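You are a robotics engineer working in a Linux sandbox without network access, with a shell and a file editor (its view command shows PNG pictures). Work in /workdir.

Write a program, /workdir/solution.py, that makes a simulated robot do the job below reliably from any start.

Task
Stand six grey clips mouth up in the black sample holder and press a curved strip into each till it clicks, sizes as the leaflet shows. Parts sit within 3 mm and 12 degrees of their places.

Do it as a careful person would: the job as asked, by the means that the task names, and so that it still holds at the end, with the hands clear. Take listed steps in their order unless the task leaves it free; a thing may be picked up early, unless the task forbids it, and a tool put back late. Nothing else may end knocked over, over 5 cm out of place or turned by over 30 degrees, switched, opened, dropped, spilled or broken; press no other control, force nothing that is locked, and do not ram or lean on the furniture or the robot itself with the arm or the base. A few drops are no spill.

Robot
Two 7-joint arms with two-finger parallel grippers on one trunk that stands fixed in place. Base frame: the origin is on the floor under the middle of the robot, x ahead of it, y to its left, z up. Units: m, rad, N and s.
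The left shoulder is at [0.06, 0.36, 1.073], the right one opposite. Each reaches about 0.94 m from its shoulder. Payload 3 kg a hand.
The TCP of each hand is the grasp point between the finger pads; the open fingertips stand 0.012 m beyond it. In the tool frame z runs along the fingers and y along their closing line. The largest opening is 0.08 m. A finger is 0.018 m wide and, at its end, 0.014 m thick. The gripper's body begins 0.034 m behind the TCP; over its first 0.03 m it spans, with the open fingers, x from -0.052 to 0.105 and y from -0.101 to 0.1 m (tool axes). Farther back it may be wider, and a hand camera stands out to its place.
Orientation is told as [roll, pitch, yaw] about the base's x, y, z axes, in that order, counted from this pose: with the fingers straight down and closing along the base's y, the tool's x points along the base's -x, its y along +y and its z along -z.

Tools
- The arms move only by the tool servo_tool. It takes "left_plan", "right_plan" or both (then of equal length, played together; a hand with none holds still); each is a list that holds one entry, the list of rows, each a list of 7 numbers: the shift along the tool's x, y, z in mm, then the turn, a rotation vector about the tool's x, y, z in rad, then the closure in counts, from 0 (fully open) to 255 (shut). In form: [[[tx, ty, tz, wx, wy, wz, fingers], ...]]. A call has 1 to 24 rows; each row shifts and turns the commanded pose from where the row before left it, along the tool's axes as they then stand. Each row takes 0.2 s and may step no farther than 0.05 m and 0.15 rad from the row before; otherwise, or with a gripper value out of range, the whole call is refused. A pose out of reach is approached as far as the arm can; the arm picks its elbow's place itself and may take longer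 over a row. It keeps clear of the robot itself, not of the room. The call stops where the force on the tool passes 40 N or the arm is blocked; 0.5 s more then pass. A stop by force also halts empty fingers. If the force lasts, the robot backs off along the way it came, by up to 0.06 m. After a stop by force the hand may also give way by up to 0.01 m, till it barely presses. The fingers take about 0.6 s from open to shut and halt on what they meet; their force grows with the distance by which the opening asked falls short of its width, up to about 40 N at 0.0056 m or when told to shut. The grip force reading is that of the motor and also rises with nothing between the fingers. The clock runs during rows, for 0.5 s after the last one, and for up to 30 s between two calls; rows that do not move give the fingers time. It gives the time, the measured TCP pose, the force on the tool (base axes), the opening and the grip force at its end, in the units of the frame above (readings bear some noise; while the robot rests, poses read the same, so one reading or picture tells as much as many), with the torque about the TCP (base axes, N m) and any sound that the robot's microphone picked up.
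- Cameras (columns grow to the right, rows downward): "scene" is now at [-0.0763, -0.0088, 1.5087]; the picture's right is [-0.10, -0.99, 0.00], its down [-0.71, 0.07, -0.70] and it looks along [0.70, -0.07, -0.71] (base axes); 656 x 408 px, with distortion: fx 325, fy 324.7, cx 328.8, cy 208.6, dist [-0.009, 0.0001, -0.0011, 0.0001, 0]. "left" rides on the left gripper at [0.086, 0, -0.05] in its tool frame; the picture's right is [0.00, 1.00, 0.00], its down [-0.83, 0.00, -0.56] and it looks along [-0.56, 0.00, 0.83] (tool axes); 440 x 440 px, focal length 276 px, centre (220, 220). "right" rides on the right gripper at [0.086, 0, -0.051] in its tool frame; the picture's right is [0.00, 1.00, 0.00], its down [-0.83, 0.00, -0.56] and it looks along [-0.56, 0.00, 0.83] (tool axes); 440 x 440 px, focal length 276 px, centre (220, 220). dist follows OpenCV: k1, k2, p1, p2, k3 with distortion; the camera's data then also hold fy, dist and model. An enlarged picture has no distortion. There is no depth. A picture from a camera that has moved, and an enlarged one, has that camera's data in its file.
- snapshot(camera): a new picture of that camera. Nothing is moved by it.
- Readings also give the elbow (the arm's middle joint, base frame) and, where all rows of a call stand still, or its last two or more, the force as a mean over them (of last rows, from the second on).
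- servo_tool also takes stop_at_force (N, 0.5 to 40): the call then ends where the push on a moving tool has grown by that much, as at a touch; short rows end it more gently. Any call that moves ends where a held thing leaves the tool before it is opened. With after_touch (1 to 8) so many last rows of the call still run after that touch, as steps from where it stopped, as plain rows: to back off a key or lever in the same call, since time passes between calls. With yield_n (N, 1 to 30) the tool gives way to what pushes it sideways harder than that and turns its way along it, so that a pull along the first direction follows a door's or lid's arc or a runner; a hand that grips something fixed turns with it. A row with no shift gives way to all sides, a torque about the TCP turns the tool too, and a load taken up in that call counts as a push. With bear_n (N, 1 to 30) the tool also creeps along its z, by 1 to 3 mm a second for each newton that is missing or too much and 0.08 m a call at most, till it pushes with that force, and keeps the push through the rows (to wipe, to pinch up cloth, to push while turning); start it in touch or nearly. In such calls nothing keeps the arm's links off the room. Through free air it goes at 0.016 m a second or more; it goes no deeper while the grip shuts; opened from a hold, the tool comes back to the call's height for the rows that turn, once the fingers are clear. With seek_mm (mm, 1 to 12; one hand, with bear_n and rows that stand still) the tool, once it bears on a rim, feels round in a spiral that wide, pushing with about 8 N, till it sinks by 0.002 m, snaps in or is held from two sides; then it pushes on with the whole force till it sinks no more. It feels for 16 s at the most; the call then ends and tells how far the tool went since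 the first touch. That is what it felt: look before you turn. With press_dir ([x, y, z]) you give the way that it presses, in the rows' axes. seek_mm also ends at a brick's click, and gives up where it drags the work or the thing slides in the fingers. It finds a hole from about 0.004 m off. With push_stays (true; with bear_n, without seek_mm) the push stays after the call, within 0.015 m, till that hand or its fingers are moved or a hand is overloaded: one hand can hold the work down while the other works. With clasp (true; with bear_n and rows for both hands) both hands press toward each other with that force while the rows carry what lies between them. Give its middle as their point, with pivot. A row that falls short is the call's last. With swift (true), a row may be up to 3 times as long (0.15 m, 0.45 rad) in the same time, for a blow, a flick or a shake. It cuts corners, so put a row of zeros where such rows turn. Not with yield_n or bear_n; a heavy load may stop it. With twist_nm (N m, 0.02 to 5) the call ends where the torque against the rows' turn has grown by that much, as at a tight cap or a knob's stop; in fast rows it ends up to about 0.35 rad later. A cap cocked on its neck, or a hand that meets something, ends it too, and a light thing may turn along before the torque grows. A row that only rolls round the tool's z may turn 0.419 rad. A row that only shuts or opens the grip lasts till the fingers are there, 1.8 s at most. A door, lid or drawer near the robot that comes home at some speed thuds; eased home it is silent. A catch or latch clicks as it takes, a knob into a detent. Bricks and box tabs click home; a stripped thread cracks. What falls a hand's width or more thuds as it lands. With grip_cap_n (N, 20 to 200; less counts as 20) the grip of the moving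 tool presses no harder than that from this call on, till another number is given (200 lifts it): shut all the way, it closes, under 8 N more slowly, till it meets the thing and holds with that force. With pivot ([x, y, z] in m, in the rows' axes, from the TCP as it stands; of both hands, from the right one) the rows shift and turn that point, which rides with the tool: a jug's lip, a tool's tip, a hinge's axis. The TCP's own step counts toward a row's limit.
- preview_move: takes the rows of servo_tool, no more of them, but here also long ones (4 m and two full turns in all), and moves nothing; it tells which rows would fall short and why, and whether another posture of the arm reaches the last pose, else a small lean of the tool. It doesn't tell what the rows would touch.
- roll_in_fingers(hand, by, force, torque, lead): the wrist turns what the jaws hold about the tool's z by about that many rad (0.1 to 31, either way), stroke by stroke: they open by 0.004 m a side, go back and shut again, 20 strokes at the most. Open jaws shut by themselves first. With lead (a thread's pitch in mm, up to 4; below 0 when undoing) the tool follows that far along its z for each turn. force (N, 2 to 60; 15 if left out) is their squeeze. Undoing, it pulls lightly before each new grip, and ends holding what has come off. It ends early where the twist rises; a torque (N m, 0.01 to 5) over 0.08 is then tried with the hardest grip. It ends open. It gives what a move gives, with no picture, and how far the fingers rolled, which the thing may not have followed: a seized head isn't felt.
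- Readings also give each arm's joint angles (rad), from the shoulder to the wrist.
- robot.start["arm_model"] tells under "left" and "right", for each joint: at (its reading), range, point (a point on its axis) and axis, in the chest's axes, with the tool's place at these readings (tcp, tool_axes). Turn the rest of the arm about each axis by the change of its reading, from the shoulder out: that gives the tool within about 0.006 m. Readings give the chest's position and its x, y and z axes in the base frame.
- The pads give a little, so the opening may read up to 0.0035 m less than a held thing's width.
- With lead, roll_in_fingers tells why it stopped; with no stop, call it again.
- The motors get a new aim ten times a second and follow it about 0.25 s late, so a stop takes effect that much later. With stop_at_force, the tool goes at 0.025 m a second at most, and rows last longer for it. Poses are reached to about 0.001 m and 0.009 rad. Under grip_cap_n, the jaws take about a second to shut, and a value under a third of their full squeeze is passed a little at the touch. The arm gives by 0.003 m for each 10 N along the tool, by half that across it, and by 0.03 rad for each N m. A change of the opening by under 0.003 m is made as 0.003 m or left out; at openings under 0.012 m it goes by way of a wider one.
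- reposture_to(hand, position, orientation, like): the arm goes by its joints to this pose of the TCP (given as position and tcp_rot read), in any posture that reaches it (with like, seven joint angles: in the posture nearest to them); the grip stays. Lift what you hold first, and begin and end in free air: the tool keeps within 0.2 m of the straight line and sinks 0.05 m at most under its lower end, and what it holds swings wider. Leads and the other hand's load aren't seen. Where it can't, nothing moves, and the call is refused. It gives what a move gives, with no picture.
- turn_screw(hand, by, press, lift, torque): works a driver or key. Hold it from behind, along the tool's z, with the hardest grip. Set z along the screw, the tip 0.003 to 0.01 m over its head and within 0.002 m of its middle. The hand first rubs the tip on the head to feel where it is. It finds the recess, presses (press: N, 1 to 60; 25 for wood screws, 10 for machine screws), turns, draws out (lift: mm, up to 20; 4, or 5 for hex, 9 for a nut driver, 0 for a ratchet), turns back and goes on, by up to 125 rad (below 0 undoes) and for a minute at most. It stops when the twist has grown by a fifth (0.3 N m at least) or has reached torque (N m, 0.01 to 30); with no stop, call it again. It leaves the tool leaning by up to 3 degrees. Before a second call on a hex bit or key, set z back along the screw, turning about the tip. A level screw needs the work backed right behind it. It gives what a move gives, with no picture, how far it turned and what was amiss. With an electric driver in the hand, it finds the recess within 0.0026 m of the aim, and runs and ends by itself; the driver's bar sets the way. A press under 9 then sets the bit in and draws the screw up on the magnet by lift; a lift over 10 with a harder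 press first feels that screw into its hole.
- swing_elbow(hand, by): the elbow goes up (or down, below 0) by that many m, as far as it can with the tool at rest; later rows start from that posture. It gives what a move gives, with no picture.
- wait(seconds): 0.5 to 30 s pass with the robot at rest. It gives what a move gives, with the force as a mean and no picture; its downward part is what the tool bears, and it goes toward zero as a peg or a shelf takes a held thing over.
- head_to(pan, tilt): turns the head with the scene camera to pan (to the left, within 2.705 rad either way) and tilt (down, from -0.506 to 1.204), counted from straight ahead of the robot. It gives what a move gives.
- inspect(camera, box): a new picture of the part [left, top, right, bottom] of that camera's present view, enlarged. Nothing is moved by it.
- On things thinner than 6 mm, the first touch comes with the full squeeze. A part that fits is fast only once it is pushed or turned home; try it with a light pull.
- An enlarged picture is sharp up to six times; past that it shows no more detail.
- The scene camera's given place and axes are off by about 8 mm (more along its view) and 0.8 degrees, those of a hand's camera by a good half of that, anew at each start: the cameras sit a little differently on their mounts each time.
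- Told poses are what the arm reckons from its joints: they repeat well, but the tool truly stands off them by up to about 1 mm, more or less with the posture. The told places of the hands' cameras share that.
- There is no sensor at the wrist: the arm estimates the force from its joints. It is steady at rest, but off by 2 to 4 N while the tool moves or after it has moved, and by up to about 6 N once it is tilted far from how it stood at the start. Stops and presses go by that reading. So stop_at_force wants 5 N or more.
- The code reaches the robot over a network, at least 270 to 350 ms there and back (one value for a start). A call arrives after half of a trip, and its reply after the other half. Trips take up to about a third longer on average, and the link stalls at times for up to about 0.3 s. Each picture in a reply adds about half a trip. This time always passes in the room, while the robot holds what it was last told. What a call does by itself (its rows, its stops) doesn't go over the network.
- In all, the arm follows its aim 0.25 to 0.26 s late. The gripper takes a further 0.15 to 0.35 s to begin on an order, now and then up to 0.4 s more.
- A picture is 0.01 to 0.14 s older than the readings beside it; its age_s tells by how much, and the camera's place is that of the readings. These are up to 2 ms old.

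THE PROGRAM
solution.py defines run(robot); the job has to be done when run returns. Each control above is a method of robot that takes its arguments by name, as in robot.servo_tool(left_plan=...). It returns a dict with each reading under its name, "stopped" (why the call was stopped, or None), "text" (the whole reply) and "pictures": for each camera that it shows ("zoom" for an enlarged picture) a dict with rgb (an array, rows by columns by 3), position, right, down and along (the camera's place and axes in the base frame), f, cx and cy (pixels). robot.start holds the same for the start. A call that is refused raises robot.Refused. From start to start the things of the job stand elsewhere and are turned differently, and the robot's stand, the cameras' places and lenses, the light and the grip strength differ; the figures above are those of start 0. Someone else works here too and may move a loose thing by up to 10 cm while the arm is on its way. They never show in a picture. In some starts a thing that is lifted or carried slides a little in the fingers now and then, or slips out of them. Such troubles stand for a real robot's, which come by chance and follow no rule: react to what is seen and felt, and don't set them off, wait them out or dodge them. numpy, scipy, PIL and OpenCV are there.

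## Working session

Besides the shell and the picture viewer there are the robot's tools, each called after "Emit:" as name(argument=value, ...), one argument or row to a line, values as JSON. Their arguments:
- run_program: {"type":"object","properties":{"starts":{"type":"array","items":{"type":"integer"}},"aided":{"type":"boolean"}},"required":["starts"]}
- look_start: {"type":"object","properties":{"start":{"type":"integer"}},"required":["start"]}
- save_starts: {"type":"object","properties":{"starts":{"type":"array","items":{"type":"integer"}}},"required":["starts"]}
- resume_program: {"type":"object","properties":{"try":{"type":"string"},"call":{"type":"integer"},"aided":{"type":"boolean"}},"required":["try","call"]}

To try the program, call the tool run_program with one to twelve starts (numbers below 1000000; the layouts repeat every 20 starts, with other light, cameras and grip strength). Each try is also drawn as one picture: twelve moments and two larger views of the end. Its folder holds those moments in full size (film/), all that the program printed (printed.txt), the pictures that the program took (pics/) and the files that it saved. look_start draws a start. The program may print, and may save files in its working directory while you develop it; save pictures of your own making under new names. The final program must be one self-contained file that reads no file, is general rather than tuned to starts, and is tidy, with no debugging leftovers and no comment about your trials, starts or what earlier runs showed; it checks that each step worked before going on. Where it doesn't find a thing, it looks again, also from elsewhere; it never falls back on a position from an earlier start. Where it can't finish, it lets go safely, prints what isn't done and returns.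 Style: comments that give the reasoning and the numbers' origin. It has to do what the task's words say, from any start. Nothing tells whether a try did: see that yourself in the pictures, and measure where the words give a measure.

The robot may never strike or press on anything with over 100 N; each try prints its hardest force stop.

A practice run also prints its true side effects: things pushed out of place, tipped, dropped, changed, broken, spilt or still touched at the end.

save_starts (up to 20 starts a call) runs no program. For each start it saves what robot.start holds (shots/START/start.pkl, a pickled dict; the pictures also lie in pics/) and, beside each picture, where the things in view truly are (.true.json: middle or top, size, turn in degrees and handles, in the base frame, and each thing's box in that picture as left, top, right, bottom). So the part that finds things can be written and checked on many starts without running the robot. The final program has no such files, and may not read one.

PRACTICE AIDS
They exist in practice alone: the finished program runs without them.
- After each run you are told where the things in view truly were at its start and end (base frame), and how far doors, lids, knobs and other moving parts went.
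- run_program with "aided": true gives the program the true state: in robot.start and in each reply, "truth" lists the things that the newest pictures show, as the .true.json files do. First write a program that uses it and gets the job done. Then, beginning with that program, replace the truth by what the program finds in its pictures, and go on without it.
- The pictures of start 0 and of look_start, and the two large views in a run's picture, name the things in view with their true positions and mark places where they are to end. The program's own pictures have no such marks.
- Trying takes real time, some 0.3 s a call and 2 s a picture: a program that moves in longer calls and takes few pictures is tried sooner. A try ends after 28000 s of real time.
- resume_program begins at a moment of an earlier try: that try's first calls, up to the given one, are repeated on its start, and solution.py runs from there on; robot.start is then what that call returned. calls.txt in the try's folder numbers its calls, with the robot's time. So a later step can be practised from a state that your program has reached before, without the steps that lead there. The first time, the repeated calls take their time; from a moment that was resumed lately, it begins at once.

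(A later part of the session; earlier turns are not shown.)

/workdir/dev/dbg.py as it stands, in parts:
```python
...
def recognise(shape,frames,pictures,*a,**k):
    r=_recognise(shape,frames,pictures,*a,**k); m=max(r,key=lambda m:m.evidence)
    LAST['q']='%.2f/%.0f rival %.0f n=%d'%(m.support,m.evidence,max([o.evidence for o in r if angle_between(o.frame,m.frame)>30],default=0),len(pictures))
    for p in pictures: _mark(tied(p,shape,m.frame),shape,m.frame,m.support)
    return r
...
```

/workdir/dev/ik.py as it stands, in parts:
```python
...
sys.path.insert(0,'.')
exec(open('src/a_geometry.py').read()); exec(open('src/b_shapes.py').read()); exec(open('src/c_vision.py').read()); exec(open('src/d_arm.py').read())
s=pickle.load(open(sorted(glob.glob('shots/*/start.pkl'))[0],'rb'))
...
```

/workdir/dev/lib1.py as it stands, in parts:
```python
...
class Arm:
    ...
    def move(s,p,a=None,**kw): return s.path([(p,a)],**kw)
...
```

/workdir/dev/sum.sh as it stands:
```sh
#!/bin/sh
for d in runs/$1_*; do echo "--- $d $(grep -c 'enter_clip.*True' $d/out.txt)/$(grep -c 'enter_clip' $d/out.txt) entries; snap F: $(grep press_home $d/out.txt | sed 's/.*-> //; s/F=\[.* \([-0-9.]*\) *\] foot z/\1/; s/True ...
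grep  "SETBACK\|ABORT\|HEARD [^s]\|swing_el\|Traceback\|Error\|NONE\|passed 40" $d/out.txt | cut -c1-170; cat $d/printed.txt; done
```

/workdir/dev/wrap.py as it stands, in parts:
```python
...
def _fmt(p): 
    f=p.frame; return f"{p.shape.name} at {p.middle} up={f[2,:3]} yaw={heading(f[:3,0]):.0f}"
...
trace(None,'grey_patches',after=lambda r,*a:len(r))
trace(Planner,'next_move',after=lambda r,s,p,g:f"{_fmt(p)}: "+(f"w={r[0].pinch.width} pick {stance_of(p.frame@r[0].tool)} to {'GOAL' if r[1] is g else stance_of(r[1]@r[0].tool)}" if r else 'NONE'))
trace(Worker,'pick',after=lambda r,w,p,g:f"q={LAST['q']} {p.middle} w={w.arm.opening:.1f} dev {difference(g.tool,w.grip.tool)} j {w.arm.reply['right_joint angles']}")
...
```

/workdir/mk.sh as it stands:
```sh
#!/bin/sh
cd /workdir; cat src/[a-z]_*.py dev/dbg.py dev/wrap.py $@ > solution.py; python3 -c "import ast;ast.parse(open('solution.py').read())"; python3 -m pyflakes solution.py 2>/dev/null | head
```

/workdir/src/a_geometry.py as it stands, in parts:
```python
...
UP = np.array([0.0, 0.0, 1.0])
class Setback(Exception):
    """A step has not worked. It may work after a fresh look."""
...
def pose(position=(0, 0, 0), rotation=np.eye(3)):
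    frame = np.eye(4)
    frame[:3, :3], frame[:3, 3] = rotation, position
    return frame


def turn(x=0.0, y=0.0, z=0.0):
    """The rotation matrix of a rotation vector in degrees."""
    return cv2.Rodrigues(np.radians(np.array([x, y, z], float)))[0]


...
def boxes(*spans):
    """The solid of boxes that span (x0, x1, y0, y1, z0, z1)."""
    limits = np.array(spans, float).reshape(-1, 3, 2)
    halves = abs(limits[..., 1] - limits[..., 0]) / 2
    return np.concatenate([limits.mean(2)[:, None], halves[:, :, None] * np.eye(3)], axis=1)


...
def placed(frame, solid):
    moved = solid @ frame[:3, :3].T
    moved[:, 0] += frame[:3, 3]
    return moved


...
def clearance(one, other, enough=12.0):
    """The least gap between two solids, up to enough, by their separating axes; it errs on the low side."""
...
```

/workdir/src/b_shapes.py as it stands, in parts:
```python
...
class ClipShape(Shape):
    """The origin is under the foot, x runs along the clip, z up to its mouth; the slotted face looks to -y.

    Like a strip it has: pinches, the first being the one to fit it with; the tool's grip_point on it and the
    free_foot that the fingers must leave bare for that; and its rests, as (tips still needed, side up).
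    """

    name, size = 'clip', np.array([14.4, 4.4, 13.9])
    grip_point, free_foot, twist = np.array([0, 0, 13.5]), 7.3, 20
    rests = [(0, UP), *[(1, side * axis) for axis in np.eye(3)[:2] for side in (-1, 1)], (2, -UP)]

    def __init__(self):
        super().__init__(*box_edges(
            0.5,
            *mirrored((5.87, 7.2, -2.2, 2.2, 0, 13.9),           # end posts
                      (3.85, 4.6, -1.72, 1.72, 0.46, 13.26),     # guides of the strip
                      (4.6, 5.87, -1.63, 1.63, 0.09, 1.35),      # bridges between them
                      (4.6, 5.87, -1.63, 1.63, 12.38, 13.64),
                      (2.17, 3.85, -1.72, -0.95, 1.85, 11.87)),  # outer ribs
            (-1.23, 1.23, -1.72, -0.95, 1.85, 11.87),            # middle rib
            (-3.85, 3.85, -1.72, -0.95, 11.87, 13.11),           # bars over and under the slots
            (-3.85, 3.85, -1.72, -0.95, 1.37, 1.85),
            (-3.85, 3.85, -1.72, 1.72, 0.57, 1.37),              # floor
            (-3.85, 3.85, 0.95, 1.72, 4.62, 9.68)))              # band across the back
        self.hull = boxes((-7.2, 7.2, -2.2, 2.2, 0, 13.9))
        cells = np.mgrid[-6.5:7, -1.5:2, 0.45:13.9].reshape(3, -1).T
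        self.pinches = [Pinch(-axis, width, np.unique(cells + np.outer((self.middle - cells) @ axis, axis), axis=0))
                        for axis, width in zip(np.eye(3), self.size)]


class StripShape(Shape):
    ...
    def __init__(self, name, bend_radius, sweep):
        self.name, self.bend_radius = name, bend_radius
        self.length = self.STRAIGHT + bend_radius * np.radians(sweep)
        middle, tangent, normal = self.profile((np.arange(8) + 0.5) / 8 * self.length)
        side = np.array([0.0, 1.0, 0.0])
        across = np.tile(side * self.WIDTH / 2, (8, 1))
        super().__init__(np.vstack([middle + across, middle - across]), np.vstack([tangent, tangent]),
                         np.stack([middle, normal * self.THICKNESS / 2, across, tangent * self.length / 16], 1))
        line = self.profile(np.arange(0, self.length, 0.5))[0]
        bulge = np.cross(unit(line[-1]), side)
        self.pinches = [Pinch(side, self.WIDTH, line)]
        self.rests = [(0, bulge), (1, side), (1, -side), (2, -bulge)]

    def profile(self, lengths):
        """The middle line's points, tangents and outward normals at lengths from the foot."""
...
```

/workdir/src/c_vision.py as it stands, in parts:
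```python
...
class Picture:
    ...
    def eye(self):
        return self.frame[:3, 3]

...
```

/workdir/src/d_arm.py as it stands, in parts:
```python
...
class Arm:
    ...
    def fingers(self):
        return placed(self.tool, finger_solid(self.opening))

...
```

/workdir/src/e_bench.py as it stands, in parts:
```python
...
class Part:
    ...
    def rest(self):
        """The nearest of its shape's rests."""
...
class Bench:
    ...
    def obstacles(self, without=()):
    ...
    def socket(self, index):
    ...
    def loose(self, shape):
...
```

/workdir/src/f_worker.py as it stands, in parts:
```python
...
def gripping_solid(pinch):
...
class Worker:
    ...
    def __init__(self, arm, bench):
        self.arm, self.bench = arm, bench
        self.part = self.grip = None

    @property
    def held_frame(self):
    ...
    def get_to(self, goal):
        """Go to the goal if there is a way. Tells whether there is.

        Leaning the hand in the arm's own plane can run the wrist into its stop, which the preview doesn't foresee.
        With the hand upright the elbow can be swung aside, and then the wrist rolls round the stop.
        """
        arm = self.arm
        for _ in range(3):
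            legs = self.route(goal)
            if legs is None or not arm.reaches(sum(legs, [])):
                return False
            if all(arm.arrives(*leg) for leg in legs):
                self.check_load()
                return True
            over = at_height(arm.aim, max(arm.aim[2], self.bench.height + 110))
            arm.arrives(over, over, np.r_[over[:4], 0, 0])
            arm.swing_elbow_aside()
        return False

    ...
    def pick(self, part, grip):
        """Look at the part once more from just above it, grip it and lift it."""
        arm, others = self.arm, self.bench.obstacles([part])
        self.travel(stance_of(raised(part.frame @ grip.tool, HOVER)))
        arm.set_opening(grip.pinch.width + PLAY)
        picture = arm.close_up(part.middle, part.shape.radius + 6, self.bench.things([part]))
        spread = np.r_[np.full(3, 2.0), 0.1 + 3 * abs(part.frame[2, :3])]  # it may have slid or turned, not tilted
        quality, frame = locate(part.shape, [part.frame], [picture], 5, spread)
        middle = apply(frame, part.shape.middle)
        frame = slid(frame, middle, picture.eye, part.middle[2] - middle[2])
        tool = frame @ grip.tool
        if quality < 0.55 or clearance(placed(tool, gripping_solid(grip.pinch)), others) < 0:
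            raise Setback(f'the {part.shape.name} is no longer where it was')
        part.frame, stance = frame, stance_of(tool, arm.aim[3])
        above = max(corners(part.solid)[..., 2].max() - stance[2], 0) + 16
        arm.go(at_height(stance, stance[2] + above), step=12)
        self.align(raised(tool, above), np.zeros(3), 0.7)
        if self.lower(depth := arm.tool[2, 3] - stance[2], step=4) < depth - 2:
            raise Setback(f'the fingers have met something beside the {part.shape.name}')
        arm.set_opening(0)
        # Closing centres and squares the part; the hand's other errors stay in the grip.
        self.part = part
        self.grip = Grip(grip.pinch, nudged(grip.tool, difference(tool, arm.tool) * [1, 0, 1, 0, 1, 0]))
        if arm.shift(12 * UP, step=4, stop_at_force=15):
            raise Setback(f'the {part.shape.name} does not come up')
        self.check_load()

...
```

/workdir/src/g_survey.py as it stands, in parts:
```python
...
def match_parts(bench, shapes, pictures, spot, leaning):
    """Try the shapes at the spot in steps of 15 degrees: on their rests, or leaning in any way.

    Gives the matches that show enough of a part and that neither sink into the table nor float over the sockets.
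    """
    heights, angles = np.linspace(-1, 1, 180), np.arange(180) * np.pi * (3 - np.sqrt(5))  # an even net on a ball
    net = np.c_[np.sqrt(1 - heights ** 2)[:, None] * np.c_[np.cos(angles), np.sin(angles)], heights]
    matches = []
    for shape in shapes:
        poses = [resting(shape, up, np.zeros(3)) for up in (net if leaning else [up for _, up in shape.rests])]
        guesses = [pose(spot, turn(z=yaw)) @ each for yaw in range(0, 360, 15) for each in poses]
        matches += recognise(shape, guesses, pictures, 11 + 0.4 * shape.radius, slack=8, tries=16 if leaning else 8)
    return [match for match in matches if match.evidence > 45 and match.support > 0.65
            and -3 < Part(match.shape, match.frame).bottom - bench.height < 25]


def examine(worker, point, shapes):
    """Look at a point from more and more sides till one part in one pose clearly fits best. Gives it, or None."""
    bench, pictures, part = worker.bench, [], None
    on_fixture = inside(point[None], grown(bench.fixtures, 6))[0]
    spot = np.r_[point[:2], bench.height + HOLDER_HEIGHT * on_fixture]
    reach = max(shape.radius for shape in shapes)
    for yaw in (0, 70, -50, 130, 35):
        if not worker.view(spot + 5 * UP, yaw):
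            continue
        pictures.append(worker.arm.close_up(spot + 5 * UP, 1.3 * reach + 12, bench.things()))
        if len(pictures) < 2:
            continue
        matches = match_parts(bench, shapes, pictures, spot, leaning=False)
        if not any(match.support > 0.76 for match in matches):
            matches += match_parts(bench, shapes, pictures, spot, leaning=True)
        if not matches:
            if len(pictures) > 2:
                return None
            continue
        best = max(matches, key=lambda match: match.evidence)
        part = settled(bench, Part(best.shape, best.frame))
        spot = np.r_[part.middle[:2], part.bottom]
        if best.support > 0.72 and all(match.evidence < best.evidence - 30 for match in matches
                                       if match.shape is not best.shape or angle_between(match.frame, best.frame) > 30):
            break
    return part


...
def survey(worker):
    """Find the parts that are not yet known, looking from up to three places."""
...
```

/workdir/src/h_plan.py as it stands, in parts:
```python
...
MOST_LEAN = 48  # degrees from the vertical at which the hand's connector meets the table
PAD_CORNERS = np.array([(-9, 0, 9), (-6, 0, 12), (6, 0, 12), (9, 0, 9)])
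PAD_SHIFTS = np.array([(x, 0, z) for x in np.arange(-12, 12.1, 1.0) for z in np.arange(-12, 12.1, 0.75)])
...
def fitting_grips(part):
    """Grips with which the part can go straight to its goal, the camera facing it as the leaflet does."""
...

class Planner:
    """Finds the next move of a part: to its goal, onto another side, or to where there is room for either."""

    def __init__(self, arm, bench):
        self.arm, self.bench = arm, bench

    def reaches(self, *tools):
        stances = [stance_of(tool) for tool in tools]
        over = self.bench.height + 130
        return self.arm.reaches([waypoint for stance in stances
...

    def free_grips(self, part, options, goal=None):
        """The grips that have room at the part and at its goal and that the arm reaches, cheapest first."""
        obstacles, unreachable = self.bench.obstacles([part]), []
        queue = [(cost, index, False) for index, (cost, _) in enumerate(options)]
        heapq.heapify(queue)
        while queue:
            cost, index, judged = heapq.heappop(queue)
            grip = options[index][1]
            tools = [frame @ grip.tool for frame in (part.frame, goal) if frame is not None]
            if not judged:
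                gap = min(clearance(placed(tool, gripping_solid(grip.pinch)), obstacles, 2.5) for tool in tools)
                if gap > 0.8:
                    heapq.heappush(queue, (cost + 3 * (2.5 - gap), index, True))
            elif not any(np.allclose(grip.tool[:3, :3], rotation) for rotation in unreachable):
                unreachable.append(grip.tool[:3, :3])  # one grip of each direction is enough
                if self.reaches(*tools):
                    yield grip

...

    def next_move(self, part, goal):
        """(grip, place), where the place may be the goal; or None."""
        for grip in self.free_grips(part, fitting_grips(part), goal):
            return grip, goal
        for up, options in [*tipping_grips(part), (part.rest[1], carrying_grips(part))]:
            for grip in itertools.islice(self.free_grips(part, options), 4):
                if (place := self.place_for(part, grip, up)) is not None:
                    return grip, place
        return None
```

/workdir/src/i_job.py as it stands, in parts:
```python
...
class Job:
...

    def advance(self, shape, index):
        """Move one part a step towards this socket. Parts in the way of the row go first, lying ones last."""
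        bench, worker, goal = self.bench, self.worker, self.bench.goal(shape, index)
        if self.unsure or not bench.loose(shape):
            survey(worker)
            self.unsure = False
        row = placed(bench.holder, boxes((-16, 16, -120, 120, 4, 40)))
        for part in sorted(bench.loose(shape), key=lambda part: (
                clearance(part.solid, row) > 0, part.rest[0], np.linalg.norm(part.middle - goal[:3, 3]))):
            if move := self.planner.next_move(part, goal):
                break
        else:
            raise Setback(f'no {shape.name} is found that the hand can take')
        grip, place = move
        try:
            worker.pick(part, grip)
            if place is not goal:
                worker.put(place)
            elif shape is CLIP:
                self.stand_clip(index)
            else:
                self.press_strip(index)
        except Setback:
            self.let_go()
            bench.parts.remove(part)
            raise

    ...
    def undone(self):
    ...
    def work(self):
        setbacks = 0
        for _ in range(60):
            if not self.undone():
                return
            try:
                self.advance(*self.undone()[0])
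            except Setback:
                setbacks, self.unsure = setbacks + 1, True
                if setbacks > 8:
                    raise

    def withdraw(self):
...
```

View /workdir/pics/m.png

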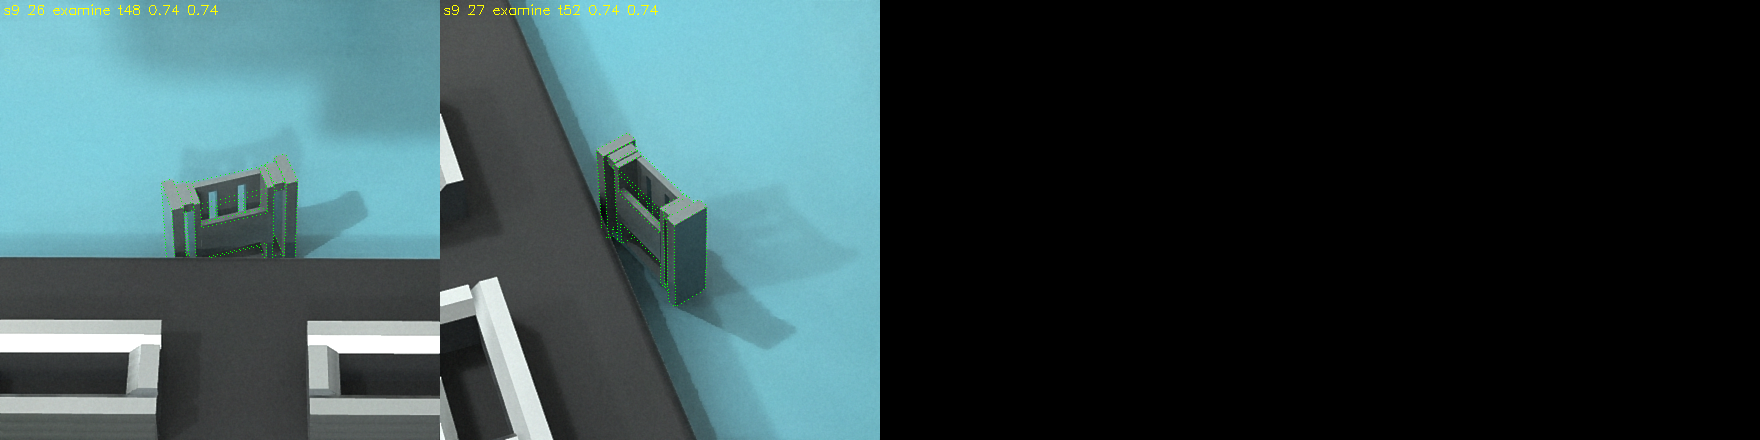

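```bash
cd /workdir && cat > dev/sub.py <<'EOF'
def sub(p,*pairs):
    s=open('/workdir/'+p).read()
    for a,b in zip(pairs[::2],pairs[1::2]):
        assert s.count(a)==1,(p,a,s.count(a)); s=s.replace(a,b)
    open('/workdir/'+p,'w').write(s)
EOF
cd dev && python3 - <<'EOF'
from sub import sub
sub('src/b_shapes.py','''    rests = [(0, UP), *[(1, side * axis) for axis in np.eye(3)[:2] for side in (-1, 1)], (2, -UP)]
''','''    rests = [(0, UP), *[(1, side * axis) for axis in np.eye(3)[:2] for side in (-1, 1)], (2, -UP)]
    flips = [turn(y=quarters) @ turn(z=half) for quarters in range(0, 360, 90) for half in (0, 180)][1:]
''',
'''        self.rests = [(0, bulge), (1, side), (1, -side), (2, -bulge)]
''','''        self.rests = [(0, bulge), (1, side), (1, -side), (2, -bulge)]
        self.flips = [turn(*180 * bulge)]
''',
'''    Like a strip it has: pinches, the first being the one to fit it with; the tool's grip_point on it and the
    free_foot that the fingers must leave bare for that; and its rests, as (tips still needed, side up).
''','''    Like a strip it has: pinches, the first being the one to fit it with; for that, the tool's grip_point on it,
    the free_foot that the fingers must leave bare and the twist (degrees) by which it may turn between the pads;
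    its rests, as (tips still needed, side up); and flips, the turns after which it looks nearly the same.
''')
sub('src/g_survey.py','''        matches += recognise(shape, guesses, pictures, 11 + 0.4 * shape.radius, slack=8, tries=16 if leaning else 8)
''','''        found = recognise(shape, guesses, pictures, 11 + 0.4 * shape.radius, slack=8, tries=16 if leaning else 8)
        best = max(found, key=lambda match: match.evidence).frame
        guesses = [best @ pose(shape.middle, flip) @ pose(-shape.middle) for flip in shape.flips]
        matches += found + recognise(shape, guesses, pictures, 0.4 * shape.radius, slack=8, tries=len(guesses))
''','''    """Try the shapes at the spot in steps of 15 degrees: on their rests, or leaning in any way.
''','''    """Try the shapes at the spot in steps of 15 degrees, on their rests or leaning in any way; then flip the best.
''','''        if best.support > 0.72 and all(''','''        if best.support > 0.79 and all(''')
sub('src/f_worker.py','''        arm, others = self.arm, self.bench.obstacles([part])
''','''        arm = self.arm
''','''        tool = frame @ grip.tool
        if quality < 0.55 or clearance(placed(tool, gripping_solid(grip.pinch)), others) < 0:
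''','''        tool = frame @ grip.tool
        if quality < 0.55:
''')
sub('src/h_plan.py','''        self.arm, self.bench = arm, bench

''','''        self.arm, self.bench = arm, bench
        self.margin = LEAST_MARGIN

''','''PAD_CORNERS =''','''LEAST_MARGIN = 0.8  # between the fingers and other things; the fingertips stay 2 mm over the table's solid
PAD_CORNERS =''')
EOF
grep -n "clearance\|gap" ../src/h_plan.py
```

```text
74:                gap = min(clearance(placed(tool, gripping_solid(grip.pinch)), obstacles, 2.5) for tool in tools)
75:                if gap > 0.8:
76:                    heapq.heappush(queue, (cost + 3 * (2.5 - gap), index, True))
101:            if (clearance(placed(place, shape.hull), things, 13) < 12
102:                    or any(clearance(placed(place @ each.tool, gripping_solid(each.pinch)), obstacles, 2) < 1.5
```

```bash
cd /workdir/dev && python3 - <<'EOF'
from sub import sub
sub('src/h_plan.py','''        self.margin = LEAST_MARGIN
''','','''LEAST_MARGIN = 0.8  # between the fingers and other things; the fingertips stay 2 mm over the table's solid
''','',
'''class Planner:
''','''def room_for(frame, grip, obstacles, slack):
    """The least gap (up to 2.5 mm) round the hand that grips a part at this frame, landing slack mm to any side."""
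    hand = placed(frame @ grip.tool, gripping_solid(grip.pinch))
    shifts = slack * np.array([(1, 0, 0), (-1, 0, 0), (0, 1, 0), (0, -1, 0)])[:4 if slack else 1]
    return clearance(np.vstack([placed(pose(shift), hand) for shift in shifts]), obstacles, 2.5)


class Planner:
''',
'''    def free_grips(self, part, options, goal=None):''','''    def free_grips(self, part, options, slack, goal=None):''',
'''            tools = [frame @ grip.tool for frame in (part.frame, goal) if frame is not None]
            if not judged:
                gap = min(clearance(placed(tool, gripping_solid(grip.pinch)), obstacles, 2.5) for tool in tools)
''','''            frames = [part.frame] if goal is None else [part.frame, goal]
            if not judged:
                gap = min(room_for(frame, grip, obstacles, slack * (frame is part.frame)) for frame in frames)
''','''                if self.reaches(*tools):
''','''                if self.reaches(*[frame @ grip.tool for frame in frames]):
''',
'''                    or any(clearance(placed(place @ each.tool, gripping_solid(each.pinch)), obstacles, 2) < 1.5
                           for each in (grip, onward))
''','''                    or any(room_for(place, each, obstacles, slack=4) < 1.5 for each in (grip, onward))
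''',
'''    def next_move(self, part, goal):
        """(grip, place), where the place may be the goal; or None."""
        for grip in self.free_grips(part, fitting_grips(part), goal):''','''    def next_move(self, part, goal, slack):
        """(grip, place), where the place may be the goal; or None. slack is extra room round the fingers."""
        for grip in self.free_grips(part, fitting_grips(part), slack, goal):''',
'''self.free_grips(part, options), 4)''','''self.free_grips(part, options, slack), 4)''')
sub('dev/wrap.py','lambda r,s,p,g:f"{_fmt(p)}: "','lambda r,s,p,g,sl:f"{_fmt(p)} slack {sl}: "')
sub('src/i_job.py','''    def advance(self, shape, index):
        """Move one part a step towards this socket. Parts in the way of the row go first, lying ones last."""
        bench, worker, goal = self.bench, self.worker, self.bench.goal(shape, index)
        if self.unsure or not bench.loose(shape):
            survey(worker)
            self.unsure = False
        row = placed(bench.holder, boxes((-16, 16, -120, 120, 4, 40)))
        for part in sorted(bench.loose(shape), key=lambda part: (
                clearance(part.solid, row) > 0, part.rest[0], np.linalg.norm(part.middle - goal[:3, 3]))):
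            if move := self.planner.next_move(part, goal):
                break
        else:
            raise Setback(f'no {shape.name} is found that the hand can take')
        grip, place = move
        try:
''','''    def choose(self, shape, goal, failures):
        """(part, grip, place) of the next move. Parts in the way of the row go first, lying ones last.

        After repeated failures the fingers get more room, where that can be had.
        """
        row = placed(self.bench.holder, boxes((-16, 16, -120, 120, 4, 40)))
        parts = sorted(self.bench.loose(shape), key=lambda part: (
            clearance(part.solid, row) > 0, part.rest[0], np.linalg.norm(part.middle - goal[:3, 3])))
        for slack, part in itertools.product(sorted({1.5 * min(failures, 3), 0}, reverse=True), parts):
            if move := self.planner.next_move(part, goal, slack):
                return part, *move
        raise Setback(f'no {shape.name} is found that the hand can take')

    def advance(self, shape, index, failures):
        """Move one part a step towards this socket."""
        bench, worker, goal = self.bench, self.worker, self.bench.goal(shape, index)
        if self.unsure or not bench.loose(shape):
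            survey(worker)
            self.unsure = False
        part, grip, place = self.choose(shape, goal, failures)
        try:
''','''        setbacks = 0
        for _ in range(60):
            if not self.undone():
                return
            try:
                self.advance(*self.undone()[0])
            except Setback:
                setbacks, self.unsure = setbacks + 1, True
                if setbacks > 8:
                    raise
''','''        failures = collections.Counter()
        for _ in range(80):
            if not self.undone():
                return
            step = self.undone()[0]
            try:
                self.advance(*step, failures[step])
            except Setback:
                failures[step] += 1
                self.unsure = True
                if failures[step] > 6:
                    raise
''')
EOF
cd ..; ./mk.sh
```

```text
(no output)
```

Emit:
run_program(
  starts=[0,9,3,5,7,8],
)

```text
start 0: the program ran to its end; ended at 773 s after 545 calls; force stops 1, the hardest at 40 N; side effects: none; picture: runs/030_start0/film.png
truly, at the start (base frame, m): upright grey clip middle [0.615, -0.061, 0.747], turned -35.0 degrees; upright grey clip middle [0.778, -0.183, 0.747], turned 175.0 degrees; upright grey clip middle [0.77, -0.33, 0.747], turned 154.0 degrees; upright grey clip middle [0.723, -0.235, 0.755], turned 146.0 degrees; upright grey clip middle [0.599, -0.03, 0.747], turned -23.0 degrees; upright grey clip middle [0.577, -0.065, 0.747], turned 138.0 degrees; short sample strip middle [0.812, -0.254, 0.762], turned -90.0 degrees; short sample strip middle [0.812, -0.146, 0.762], turned -90.0 degrees; medium sample strip middle [0.817, -0.29, 0.765], turned -90.0 degrees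; medium sample strip middle [0.817, -0.182, 0.765], turned -90.0 degrees; long sample strip middle [0.825, -0.11, 0.768], turned -90.0 degrees; long sample strip middle [0.825, -0.218, 0.768], turned -90.0 degrees; white sample box right lid wing middle [0.48, 0.152, 0.741], turned to 0.0 degrees (shut 90.0, open 0.0); white sample box lid middle [0.595, 0.155, 0.741], turned to 0.0 degrees (shut 90.0, open 0.0); white sample box lid flap middle [0.595, 0.059, 0.741], turned to 0.0 degrees (shut 90.0, open 0.0); white sample box right back ear middle [0.47, 0.256, 0.741], turned to 0.0 degrees (shut 90.0, open 0.0)
truly, at the end (base frame, m): upright grey clip middle [0.711, -0.182, 0.755], turned -90.0 degrees; upright grey clip middle [0.71, -0.146, 0.755], turned -90.0 degrees; upright grey clip middle [0.711, -0.218, 0.755], turned -90.0 degrees; upright grey clip middle [0.71, -0.11, 0.755], turned -90.0 degrees; upright grey clip middle [0.711, -0.29, 0.755], turned -90.0 degrees; upright grey clip middle [0.711, -0.254, 0.755], turned -90.0 degrees; short sample strip middle [0.716, -0.146, 0.766], turned -90.0 degrees; short sample strip middle [0.716, -0.11, 0.766], turned -90.0 degrees; medium sample strip middle [0.725, -0.218, 0.768], turned -90.0 degrees; medium sample strip middle [0.725, -0.182, 0.768], turned -90.0 degrees; long sample strip middle [0.733, -0.29, 0.77], turned -89.0 degrees; long sample strip middle [0.733, -0.253, 0.77], turned -90.0 degrees; leaflet middle [0.944, -0.23, 0.873], turned -90.0 degrees; white sample box right front ear middle [0.469, 0.469, 0.741], turned to -0.0 degrees (shut 90.0, open 0.0); white sample box right side middle [0.469, 0.362, 0.741], turned to 0.0 degrees (shut 90.0, open 0.0); white sample box right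 back ear middle [0.47, 0.256, 0.741], turned to 0.0 degrees (shut 90.0, open 0.0)
truly, parts that move: white sample box right lid wing turns from 90 (shut) to 0 (open) degrees: 0 at the start, 0 to 0 on the way, 0 at the end; white sample box lid turns from 90 (shut) to 0 (open) degrees: 0 at the start, 0 to 0 on the way, 0 at the end; white sample box lid flap turns from 90 (shut) to 0 (open) degrees: 0 at the start, 0 to 0 on the way, 0 at the end; white sample box right back ear turns from 90 (shut) to 0 (open) degrees: 0 at the start, 0 to 0 on the way, 0 at the end; white sample box right front ear turns from 90 (shut) to 0 (open) degrees: -0 at the start, -0 to -0 on the way, -0 at the end; white sample box right side turns from 90 (shut) to 0 (open) degrees: 0 at the start, 0 to 0 on the way, 0 at the end; white sample box front wall turns from 90 (shut) to 0 (open) degrees: -0 at the start, -0 to -0 on the way, -0 at the end; white sample box left lid wing turns from 90 (shut) to 0 (open) degrees: 0 at the start, 0 to 0 on the way, 0 at the end

start 9: the program ran to its end; ended at 659 s after 481 calls; force stops 1, the hardest at 40 N; side effects: none; picture: runs/030_start9/film.png
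truly, at the start (base frame, m): upright grey clip middle [0.724, -0.023, 0.747], turned -109.0 degrees; upright grey clip middle [0.685, -0.149, 0.747], turned 108.0 degrees; upright grey clip middle [0.68, 0.033, 0.747], turned 53.0 degrees; upright grey clip middle [0.549, -0.231, 0.742], turned 99.0 degrees; upright grey clip middle [0.612, -0.191, 0.747], turned -165.0 degrees; upright grey clip middle [0.729, -0.209, 0.747], turned -161.0 degrees; short sample strip middle [0.762, -0.204, 0.762], turned -90.0 degrees; short sample strip middle [0.762, -0.096, 0.762], turned -90.0 degrees; medium sample strip middle [0.767, -0.24, 0.765], turned -90.0 degrees; medium sample strip middle [0.767, -0.132, 0.765], turned -90.0 degrees; long sample strip middle [0.775, -0.06, 0.768], turned -90.0 degrees; long sample strip middle [0.775, -0.168, 0.768], turned -90.0 degrees; white sample box lid flap middle [0.545, 0.11, 0.741], turned to 0.0 degrees (shut 90.0, open 0.0); white sample box lid middle [0.545, 0.206, 0.741], turned to 0.0 degrees (shut 90.0, open 0.0); white sample box right lid wing middle [0.429, 0.203, 0.741], turned to 0.0 degrees (shut 90.0, open 0.0); ink pad middle [0.46, -0.648, 0.828], turned -180.0 degrees
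truly, at the end (base frame, m): upright grey clip middle [0.66, -0.06, 0.755], turned -90.0 degrees; upright grey clip middle [0.66, -0.096, 0.755], turned -90.0 degrees; upright grey clip middle [0.661, -0.204, 0.755], turned -90.0 degrees; upright grey clip middle [0.661, -0.239, 0.755], turned -90.0 degrees; upright grey clip middle [0.661, -0.131, 0.755], turned -90.0 degrees; upright grey clip middle [0.661, -0.168, 0.755], turned -90.0 degrees; short sample strip middle [0.666, -0.096, 0.766], turned -90.0 degrees; short sample strip middle [0.666, -0.06, 0.766], turned -90.0 degrees; medium sample strip middle [0.675, -0.168, 0.768], turned -90.0 degrees; medium sample strip middle [0.675, -0.131, 0.768], turned -90.0 degrees; long sample strip middle [0.683, -0.239, 0.77], turned -90.0 degrees; long sample strip middle [0.683, -0.204, 0.77], turned -90.0 degrees; leaflet middle [0.894, -0.18, 0.873], turned -90.0 degrees; white sample box right side middle [0.419, 0.412, 0.741], turned to 0.0 degrees (shut 90.0, open 0.0); white sample box right front ear middle [0.419, 0.519, 0.741], turned to -0.0 degrees (shut 90.0, open 0.0); white sample box right back ear middle [0.419, 0.307, 0.741], turned to 0.0 degrees (shut 90.0, open 0.0)
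truly, parts that move: white sample box lid flap turns from 90 (shut) to 0 (open) degrees: 0 at the start, 0 to 0 on the way, 0 at the end; white sample box lid turns from 90 (shut) to 0 (open) degrees: 0 at the start, 0 to 0 on the way, 0 at the end; white sample box right lid wing turns from 90 (shut) to 0 (open) degrees: 0 at the start, 0 to 0 on the way, 0 at the end; white sample box right side turns from 90 (shut) to 0 (open) degrees: 0 at the start, 0 to 0 on the way, 0 at the end; white sample box right front ear turns from 90 (shut) to 0 (open) degrees: -0 at the start, -0 to -0 on the way, -0 at the end; white sample box right back ear turns from 90 (shut) to 0 (open) degrees: 0 at the start, 0 to 0 on the way, 0 at the end; white sample box left lid wing turns from 90 (shut) to 0 (open) degrees: 0 at the start, 0 to 0 on the way, 0 at the end

start 3: the program ran to its end; ended at 726 s after 537 calls; force stops 0; side effects: none; picture: runs/030_start3/film.png
truly, at the start (base frame, m): upright grey clip middle [0.76, -0.111, 0.747], turned 128.0 degrees; upright grey clip middle [0.742, 0.03, 0.747], turned 104.0 degrees; upright grey clip middle [0.588, -0.142, 0.747], turned -149.0 degrees; upright grey clip middle [0.637, 0.043, 0.747], turned -107.0 degrees; upright grey clip middle [0.664, -0.252, 0.747], turned -57.0 degrees; upright grey clip middle [0.8, -0.24, 0.747], turned 100.0 degrees; short sample strip middle [0.812, -0.154, 0.762], turned -90.0 degrees; short sample strip middle [0.812, -0.046, 0.762], turned -90.0 degrees; medium sample strip middle [0.817, -0.19, 0.765], turned -90.0 degrees; medium sample strip middle [0.817, -0.082, 0.765], turned -90.0 degrees; long sample strip middle [0.825, -0.01, 0.768],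 turned -90.0 degrees; long sample strip middle [0.825, -0.118, 0.768], turned -90.0 degrees; white sample box right lid wing middle [0.479, 0.253, 0.741], turned to 0.0 degrees (shut 90.0, open 0.0); white sample box lid middle [0.595, 0.256, 0.741], turned to 0.0 degrees (shut 90.0, open 0.0); white sample box lid flap middle [0.595, 0.16, 0.741], turned to 0.0 degrees (shut 90.0, open 0.0); white sample box right back ear middle [0.469, 0.357, 0.741], turned to 0.0 degrees (shut 90.0, open 0.0)
truly, at the end (base frame, m): upright grey clip middle [0.71, -0.045, 0.755], turned -90.0 degrees; upright grey clip middle [0.71, -0.01, 0.755], turned -90.0 degrees; upright grey clip middle [0.711, -0.081, 0.755], turned -90.0 degrees; upright grey clip middle [0.711, -0.154, 0.755], turned -90.0 degrees; upright grey clip middle [0.711, -0.117, 0.755], turned -90.0 degrees; upright grey clip middle [0.711, -0.19, 0.755], turned -90.0 degrees; short sample strip middle [0.716, -0.045, 0.766], turned -89.0 degrees; short sample strip middle [0.716, -0.01, 0.766], turned -90.0 degrees; medium sample strip middle [0.725, -0.117, 0.768], turned -89.0 degrees; medium sample strip middle [0.725, -0.081, 0.768], turned -90.0 degrees; long sample strip middle [0.733, -0.19, 0.77], turned -89.0 degrees; long sample strip middle [0.733, -0.154, 0.77], turned -90.0 degrees; leaflet middle [0.944, -0.13, 0.873], turned -90.0 degrees; white sample box right side middle [0.469, 0.462, 0.741], turned to 0.0 degrees (shut 90.0, open 0.0); white sample box right back ear middle [0.469, 0.357, 0.741], turned to 0.0 degrees (shut 90.0, open 0.0); white sample box right front ear middle [0.469, 0.569, 0.741], turned to -0.0 degrees (shut 90.0, open 0.0)
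truly, parts that move: white sample box right lid wing turns from 90 (shut) to 0 (open) degrees: 0 at the start, 0 to 0 on the way, 0 at the end; white sample box lid turns from 90 (shut) to 0 (open) degrees: 0 at the start, 0 to 0 on the way, 0 at the end; white sample box lid flap turns from 90 (shut) to 0 (open) degrees: 0 at the start, 0 to 0 on the way, 0 at the end; white sample box right back ear turns from 90 (shut) to 0 (open) degrees: 0 at the start, 0 to 0 on the way, 0 at the end; white sample box right side turns from 90 (shut) to 0 (open) degrees: 0 at the start, 0 to 0 on the way, 0 at the end; white sample box right front ear turns from 90 (shut) to 0 (open) degrees: -0 at the start, -0 to -0 on the way, -0 at the end; white sample box left lid wing turns from 90 (shut) to 0 (open) degrees: 0 at the start, 0 to 0 on the way, 0 at the end

start 5: the program ran to its end; ended at 726 s after 495 calls; force stops 0; side effects: none; picture: runs/030_start5/film.png
truly, at the start (base frame, m): upright grey clip middle [0.62, -0.087, 0.747], turned -73.0 degrees; upright grey clip middle [0.575, -0.157, 0.755], turned 78.0 degrees; upright grey clip middle [0.604, 0.061, 0.747], turned -5.0 degrees; upright grey clip middle [0.575, -0.104, 0.755], turned 147.0 degrees; upright grey clip middle [0.642, -0.313, 0.747], turned 100.0 degrees; upright grey clip middle [0.428, 0.009, 0.747], turned 79.0 degrees; short sample strip middle [0.662, -0.154, 0.762], turned -90.0 degrees; short sample strip middle [0.662, -0.046, 0.762], turned -90.0 degrees; medium sample strip middle [0.667, -0.19, 0.765], turned -90.0 degrees; medium sample strip middle [0.667, -0.082, 0.765], turned -90.0 degrees; long sample strip middle [0.675, -0.01, 0.768], turned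 -90.0 degrees; long sample strip middle [0.675, -0.118, 0.768], turned -90.0 degrees; white sample box lid flap middle [0.445, 0.159, 0.741], turned to 0.0 degrees (shut 90.0, open 0.0); white sample box lid middle [0.445, 0.255, 0.741], turned to 0.0 degrees (shut 90.0, open 0.0); white sample box left lid wing middle [0.56, 0.252, 0.741], turned to 0.0 degrees (shut 90.0, open 0.0); yellow packet middle [0.65, 0.252, 0.75], turned -85.0 degrees
truly, at the end (base frame, m): upright grey clip middle [0.561, -0.082, 0.755], turned -90.0 degrees; upright grey clip middle [0.56, -0.01, 0.755], turned -90.0 degrees; upright grey clip middle [0.561, -0.19, 0.755], turned -90.0 degrees; upright grey clip middle [0.561, -0.046, 0.755], turned -90.0 degrees; upright grey clip middle [0.561, -0.154, 0.755], turned -90.0 degrees; upright grey clip middle [0.561, -0.118, 0.755], turned -90.0 degrees; short sample strip middle [0.569, -0.046, 0.765], turned -89.0 degrees; short sample strip middle [0.566, -0.01, 0.766], turned -90.0 degrees; medium sample strip middle [0.575, -0.118, 0.768], turned -90.0 degrees; medium sample strip middle [0.575, -0.082, 0.768], turned -90.0 degrees; long sample strip middle [0.583, -0.19, 0.77], turned -90.0 degrees; long sample strip middle [0.583, -0.154, 0.77], turned -90.0 degrees; leaflet middle [0.794, -0.13, 0.873], turned -90.0 degrees; white sample box middle [0.445, 0.462, 0.741], turned -180.0 degrees; white sample box back wall middle [0.445, 0.356, 0.741], turned to -0.0 degrees (shut 90.0, open 0.0); white sample box right side middle [0.319, 0.462, 0.741], turned to 0.0 degrees (shut 90.0, open 0.0)
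truly, parts that move: white sample box lid flap turns from 90 (shut) to 0 (open) degrees: 0 at the start, 0 to 0 on the way, 0 at the end; white sample box lid turns from 90 (shut) to 0 (open) degrees: 0 at the start, 0 to 0 on the way, 0 at the end; white sample box left lid wing turns from 90 (shut) to 0 (open) degrees: 0 at the start, 0 to 0 on the way, 0 at the end; white sample box back wall turns from 90 (shut) to 0 (open) degrees: -0 at the start, -0 to -0 on the way, -0 at the end; white sample box right side turns from 90 (shut) to 0 (open) degrees: 0 at the start, 0 to 0 on the way, 0 at the end; white sample box right back ear turns from 90 (shut) to 0 (open) degrees: 0 at the start, 0 to 0 on the way, 0 at the end; white sample box right lid wing turns from 90 (shut) to 0 (open) degrees: 0 at the start, 0 to 0 on the way, 0 at the end

start 7: the program ran to its end; ended at 593 s after 436 calls; force stops 0; side effects: none; picture: runs/030_start7/film.png
truly, at the start (base frame, m): upright grey clip middle [0.653, -0.1, 0.747], turned -78.0 degrees; upright grey clip middle [0.61, -0.017, 0.747], turned 109.0 degrees; upright grey clip middle [0.55, -0.056, 0.747], turned 74.0 degrees; upright grey clip middle [0.644, -0.361, 0.747], turned -179.0 degrees; upright grey clip middle [0.665, -0.173, 0.747], turned -155.0 degrees; upright grey clip middle [0.655, -0.265, 0.747], turned 34.0 degrees; short sample strip middle [0.712, -0.254, 0.762], turned -90.0 degrees; short sample strip middle [0.712, -0.146, 0.762], turned -90.0 degrees; medium sample strip middle [0.717, -0.29, 0.765], turned -90.0 degrees; medium sample strip middle [0.717, -0.182, 0.765], turned -90.0 degrees; long sample strip middle [0.725, -0.11, 0.768], turned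 -90.0 degrees; long sample strip middle [0.725, -0.218, 0.768], turned -90.0 degrees; white sample box lid flap middle [0.495, 0.06, 0.741], turned to 0.0 degrees (shut 90.0, open 0.0); white sample box right lid wing middle [0.379, 0.152, 0.741], turned to 0.0 degrees (shut 90.0, open 0.0); white sample box lid middle [0.495, 0.156, 0.741], turned to 0.0 degrees (shut 90.0, open 0.0); ink pad middle [0.41, -0.698, 0.828], turned -180.0 degrees
truly, at the end (base frame, m): upright grey clip middle [0.61, -0.11, 0.755], turned -90.0 degrees; upright grey clip middle [0.611, -0.29, 0.755], turned -90.0 degrees; upright grey clip middle [0.611, -0.254, 0.755], turned -90.0 degrees; upright grey clip middle [0.61, -0.218, 0.755], turned -90.0 degrees; upright grey clip middle [0.61, -0.146, 0.755], turned -90.0 degrees; upright grey clip middle [0.611, -0.182, 0.755], turned -90.0 degrees; short sample strip middle [0.616, -0.146, 0.766], turned -90.0 degrees; short sample strip middle [0.616, -0.11, 0.766], turned -90.0 degrees; medium sample strip middle [0.622, -0.218, 0.77], turned -90.0 degrees; medium sample strip middle [0.625, -0.182, 0.768], turned -89.0 degrees; long sample strip middle [0.633, -0.29, 0.77], turned -90.0 degrees; long sample strip middle [0.633, -0.254, 0.77], turned -90.0 degrees; leaflet middle [0.844, -0.23, 0.873], turned -90.0 degrees; white sample box right front ear middle [0.369, 0.469, 0.741], turned to -0.0 degrees (shut 90.0, open 0.0); white sample box right side middle [0.369, 0.362, 0.741], turned to 0.0 degrees (shut 90.0, open 0.0); white sample box front wall middle [0.495, 0.468, 0.741], turned to -0.0 degrees (shut 90.0, open 0.0)
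truly, parts that move: white sample box lid flap turns from 90 (shut) to 0 (open) degrees: 0 at the start, 0 to 0 on the way, 0 at the end; white sample box right lid wing turns from 90 (shut) to 0 (open) degrees: 0 at the start, 0 to 0 on the way, 0 at the end; white sample box lid turns from 90 (shut) to 0 (open) degrees: 0 at the start, 0 to 0 on the way, 0 at the end; white sample box right front ear turns from 90 (shut) to 0 (open) degrees: -0 at the start, -0 to -0 on the way, -0 at the end; white sample box right side turns from 90 (shut) to 0 (open) degrees: 0 at the start, 0 to 0 on the way, 0 at the end; white sample box front wall turns from 90 (shut) to 0 (open) degrees: -0 at the start, -0 to -0 on the way, -0 at the end; white sample box left lid wing turns from 90 (shut) to 0 (open) degrees: 0 at the start, 0 to 0 on the way, 0 at the end

start 8: the program ran to its end; ended at 600 s after 461 calls; force stops 0; side effects: none; picture: runs/030_start8/film.png
truly, at the start (base frame, m): upright grey clip middle [0.541, -0.285, 0.747], turned -68.0 degrees; upright grey clip middle [0.599, -0.101, 0.747], turned -76.0 degrees; upright grey clip middle [0.57, 0.005, 0.755], turned 178.0 degrees; upright grey clip middle [0.643, -0.23, 0.747], turned -172.0 degrees; upright grey clip middle [0.506, -0.294, 0.747], turned -69.0 degrees; upright grey clip middle [0.562, -0.133, 0.755], turned 169.0 degrees; short sample strip middle [0.662, -0.154, 0.762], turned -90.0 degrees; short sample strip middle [0.662, -0.046, 0.762], turned -90.0 degrees; medium sample strip middle [0.667, -0.19, 0.765], turned -90.0 degrees; medium sample strip middle [0.667, -0.082, 0.765], turned -90.0 degrees; long sample strip middle [0.675, -0.01, 0.768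], turned -90.0 degrees; long sample strip middle [0.675, -0.118, 0.768], turned -90.0 degrees; ink pad middle [0.36, -0.598, 0.828], turned -180.0 degrees; white sample box lid flap middle [0.445, 0.16, 0.741], turned to 0.0 degrees (shut 90.0, open 0.0); white sample box left lid wing middle [0.56, 0.253, 0.741], turned to 0.0 degrees (shut 90.0, open 0.0); yellow packet middle [0.65, 0.252, 0.75], turned -85.0 degrees
truly, at the end (base frame, m): upright grey clip middle [0.561, -0.154, 0.755], turned -90.0 degrees; upright grey clip middle [0.561, -0.082, 0.755], turned -90.0 degrees; upright grey clip middle [0.56, -0.01, 0.755], turned -90.0 degrees; upright grey clip middle [0.561, -0.118, 0.755], turned -90.0 degrees; upright grey clip middle [0.561, -0.19, 0.755], turned -90.0 degrees; upright grey clip middle [0.56, -0.046, 0.755], turned -90.0 degrees; short sample strip middle [0.566, -0.046, 0.766], turned -90.0 degrees; short sample strip middle [0.566, -0.01, 0.766], turned -89.0 degrees; medium sample strip middle [0.575, -0.118, 0.768], turned -90.0 degrees; medium sample strip middle [0.575, -0.082, 0.768], turned -89.0 degrees; long sample strip middle [0.583, -0.19, 0.77], turned -90.0 degrees; long sample strip middle [0.583, -0.154, 0.77], turned -90.0 degrees; leaflet middle [0.794, -0.13, 0.873], turned -90.0 degrees; white sample box middle [0.445, 0.462, 0.741], turned -180.0 degrees; white sample box back wall middle [0.445, 0.356, 0.741], turned to -0.0 degrees (shut 90.0, open 0.0); white sample box right side middle [0.319, 0.462, 0.741], turned to 0.0 degrees (shut 90.0, open 0.0)
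truly, parts that move: white sample box lid flap turns from 90 (shut) to 0 (open) degrees: 0 at the start, 0 to 0 on the way, 0 at the end; white sample box left lid wing turns from 90 (shut) to 0 (open) degrees: 0 at the start, 0 to 0 on the way, 0 at the end; white sample box back wall turns from 90 (shut) to 0 (open) degrees: -0 at the start, -0 to -0 on the way, -0 at the end; white sample box right side turns from 90 (shut) to 0 (open) degrees: 0 at the start, 0 to 0 on the way, 0 at the end; white sample box right back ear turns from 90 (shut) to 0 (open) degrees: 0 at the start, 0 to 0 on the way, 0 at the end
```

```bash
cd /workdir; dev/sum.sh 030; mkdir -p old/src_030 && cp src/* old/src_030/; grep -B1 -A2 "40 N\|grown to\|passed" runs/030_start[09]/out.txt | cut -c1-200 | head -20; grep -h STOP runs/030_start0/out.txt | cut -c60-140 | sed 's/[0-9.]\+/N/g; s/.*\]//' | sort | uniq -c
```

```text
--- runs/030_start0 6/7 entries; snap F: 19.3 1.1 |22.3 1.3 |0.3 2.0 |10.1 1.7 |10.1 1.4 |13.9 1.4 |
 347.5 SETBACK the right arm was stopped: stopped in row 10 (right hand): the held thing left the tool; the commanded pose is now the measured one q 0.87
--- runs/030_start3 6/6 entries; snap F: 17.3 0.9 |12.2 1.6 | 1.9 |12.1 1.6 |-0.3 1.8 |9.5 1.2 |
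 282.4 SETBACK the right arm was stopped: stopped in row 21 (right hand): the held thing left the tool; the commanded pose is now the measured one q 0.8
 398.1 SETBACK there is no free way for the hand q 0.79
--- runs/030_start5 6/7 entries; snap F: 21.8 0.8 |15.9 1.1 |13.8 1.2 |0.4 1.3 |12.3 1.6 |10.5 1.6 |
 212.6 SETBACK the right arm was stopped: stopped in row 3 (right hand): the held thing left the tool; the commanded pose is now the measured one q 0.79
--- runs/030_start7 6/6 entries; snap F: 20.3 1.4 |20.8 1.0 |1.9 2.1 |4.3 1.5 | 1.3 |13.4 1.4 |
--- runs/030_start8 6/7 entries; snap F: 6.6 1.4 |13.2 1.6 |-0.2 2.5 |0.4 2.2 |11.4 1.7 |-0.7 2.4 |
--- runs/030_start9 6/6 entries; snap F: 13.8 1.4 |25.2 0.9 |14.8 1.5 |7.6 1.5 |0.8 2.4 |0.3 1.5 |
 356.1 swing_elbow_aside -> [-1.127, 1.075, 1.379, 2.32, -1.3, 1.105, 0.6] (0.0s)
runs/030_start0/out.txt- 245.7 lower -> 3.0/13.8 F=[ 0.   1.6 -0.4] foot [-0.1   0.33  4.69] (0.0s)
runs/030_start0/out.txt: 247.4 STOP right [ 710.8 -181.7  767.6] [0.8 0.2 1.5]  the force on the tool passed its limit at 40 N (the readings are
runs/030_start0/out.txt- 247.4 SEEK  foot [-0.8   0.43  0.09] F [0.8 0.2 1.5] stance [-0.88  0.52 -4.6   0.3  -0.21 -0.24] |  ['stopped', 'text', 'time', 'the right tool went since the first touch', '
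runs/030_start0/out.txt- 252.3 seen_fitted -> True clip 2 q=0.88 [ 0.39  0.05  0.   -0.43  0.06 -0.24] (0.0s)
--
runs/030_start9/out.txt- 136.1 align -> [ 0.61 -0.18 -0.66] (0.0s)
runs/030_start9/out.txt: 138.1 STOP right [659.6 -59.6 768.8] [ 1.3 -1.1  0. ]  the force on the tool passed its limit at 40 N (the readings are
runs/030_start9/out.txt- 138.1 lower -> 7.9/13.8 F=[ 1.3 -1.1  0. ] foot [-1.15  0.18  0.56] (0.0s)
runs/030_start9/out.txt- 142.2 seen_fitted -> True clip 0 q=0.9 [-0.28 -0.25  0.    0.22 -0.03  0.16] (0.0s)
      6  STOPPED
     16  force on the tool changed by as much as was asked; the comma
      1  force on the tool passed its limit at N N (the readings are
      1  the held thing left the tool; the commanded pose is now the mea
      1 e force on the tool changed by as much as was asked; the comm
      1 rce on the tool changed by as much as was asked; the comma
     10 the force on the tool changed by as much as was asked; the comma
```

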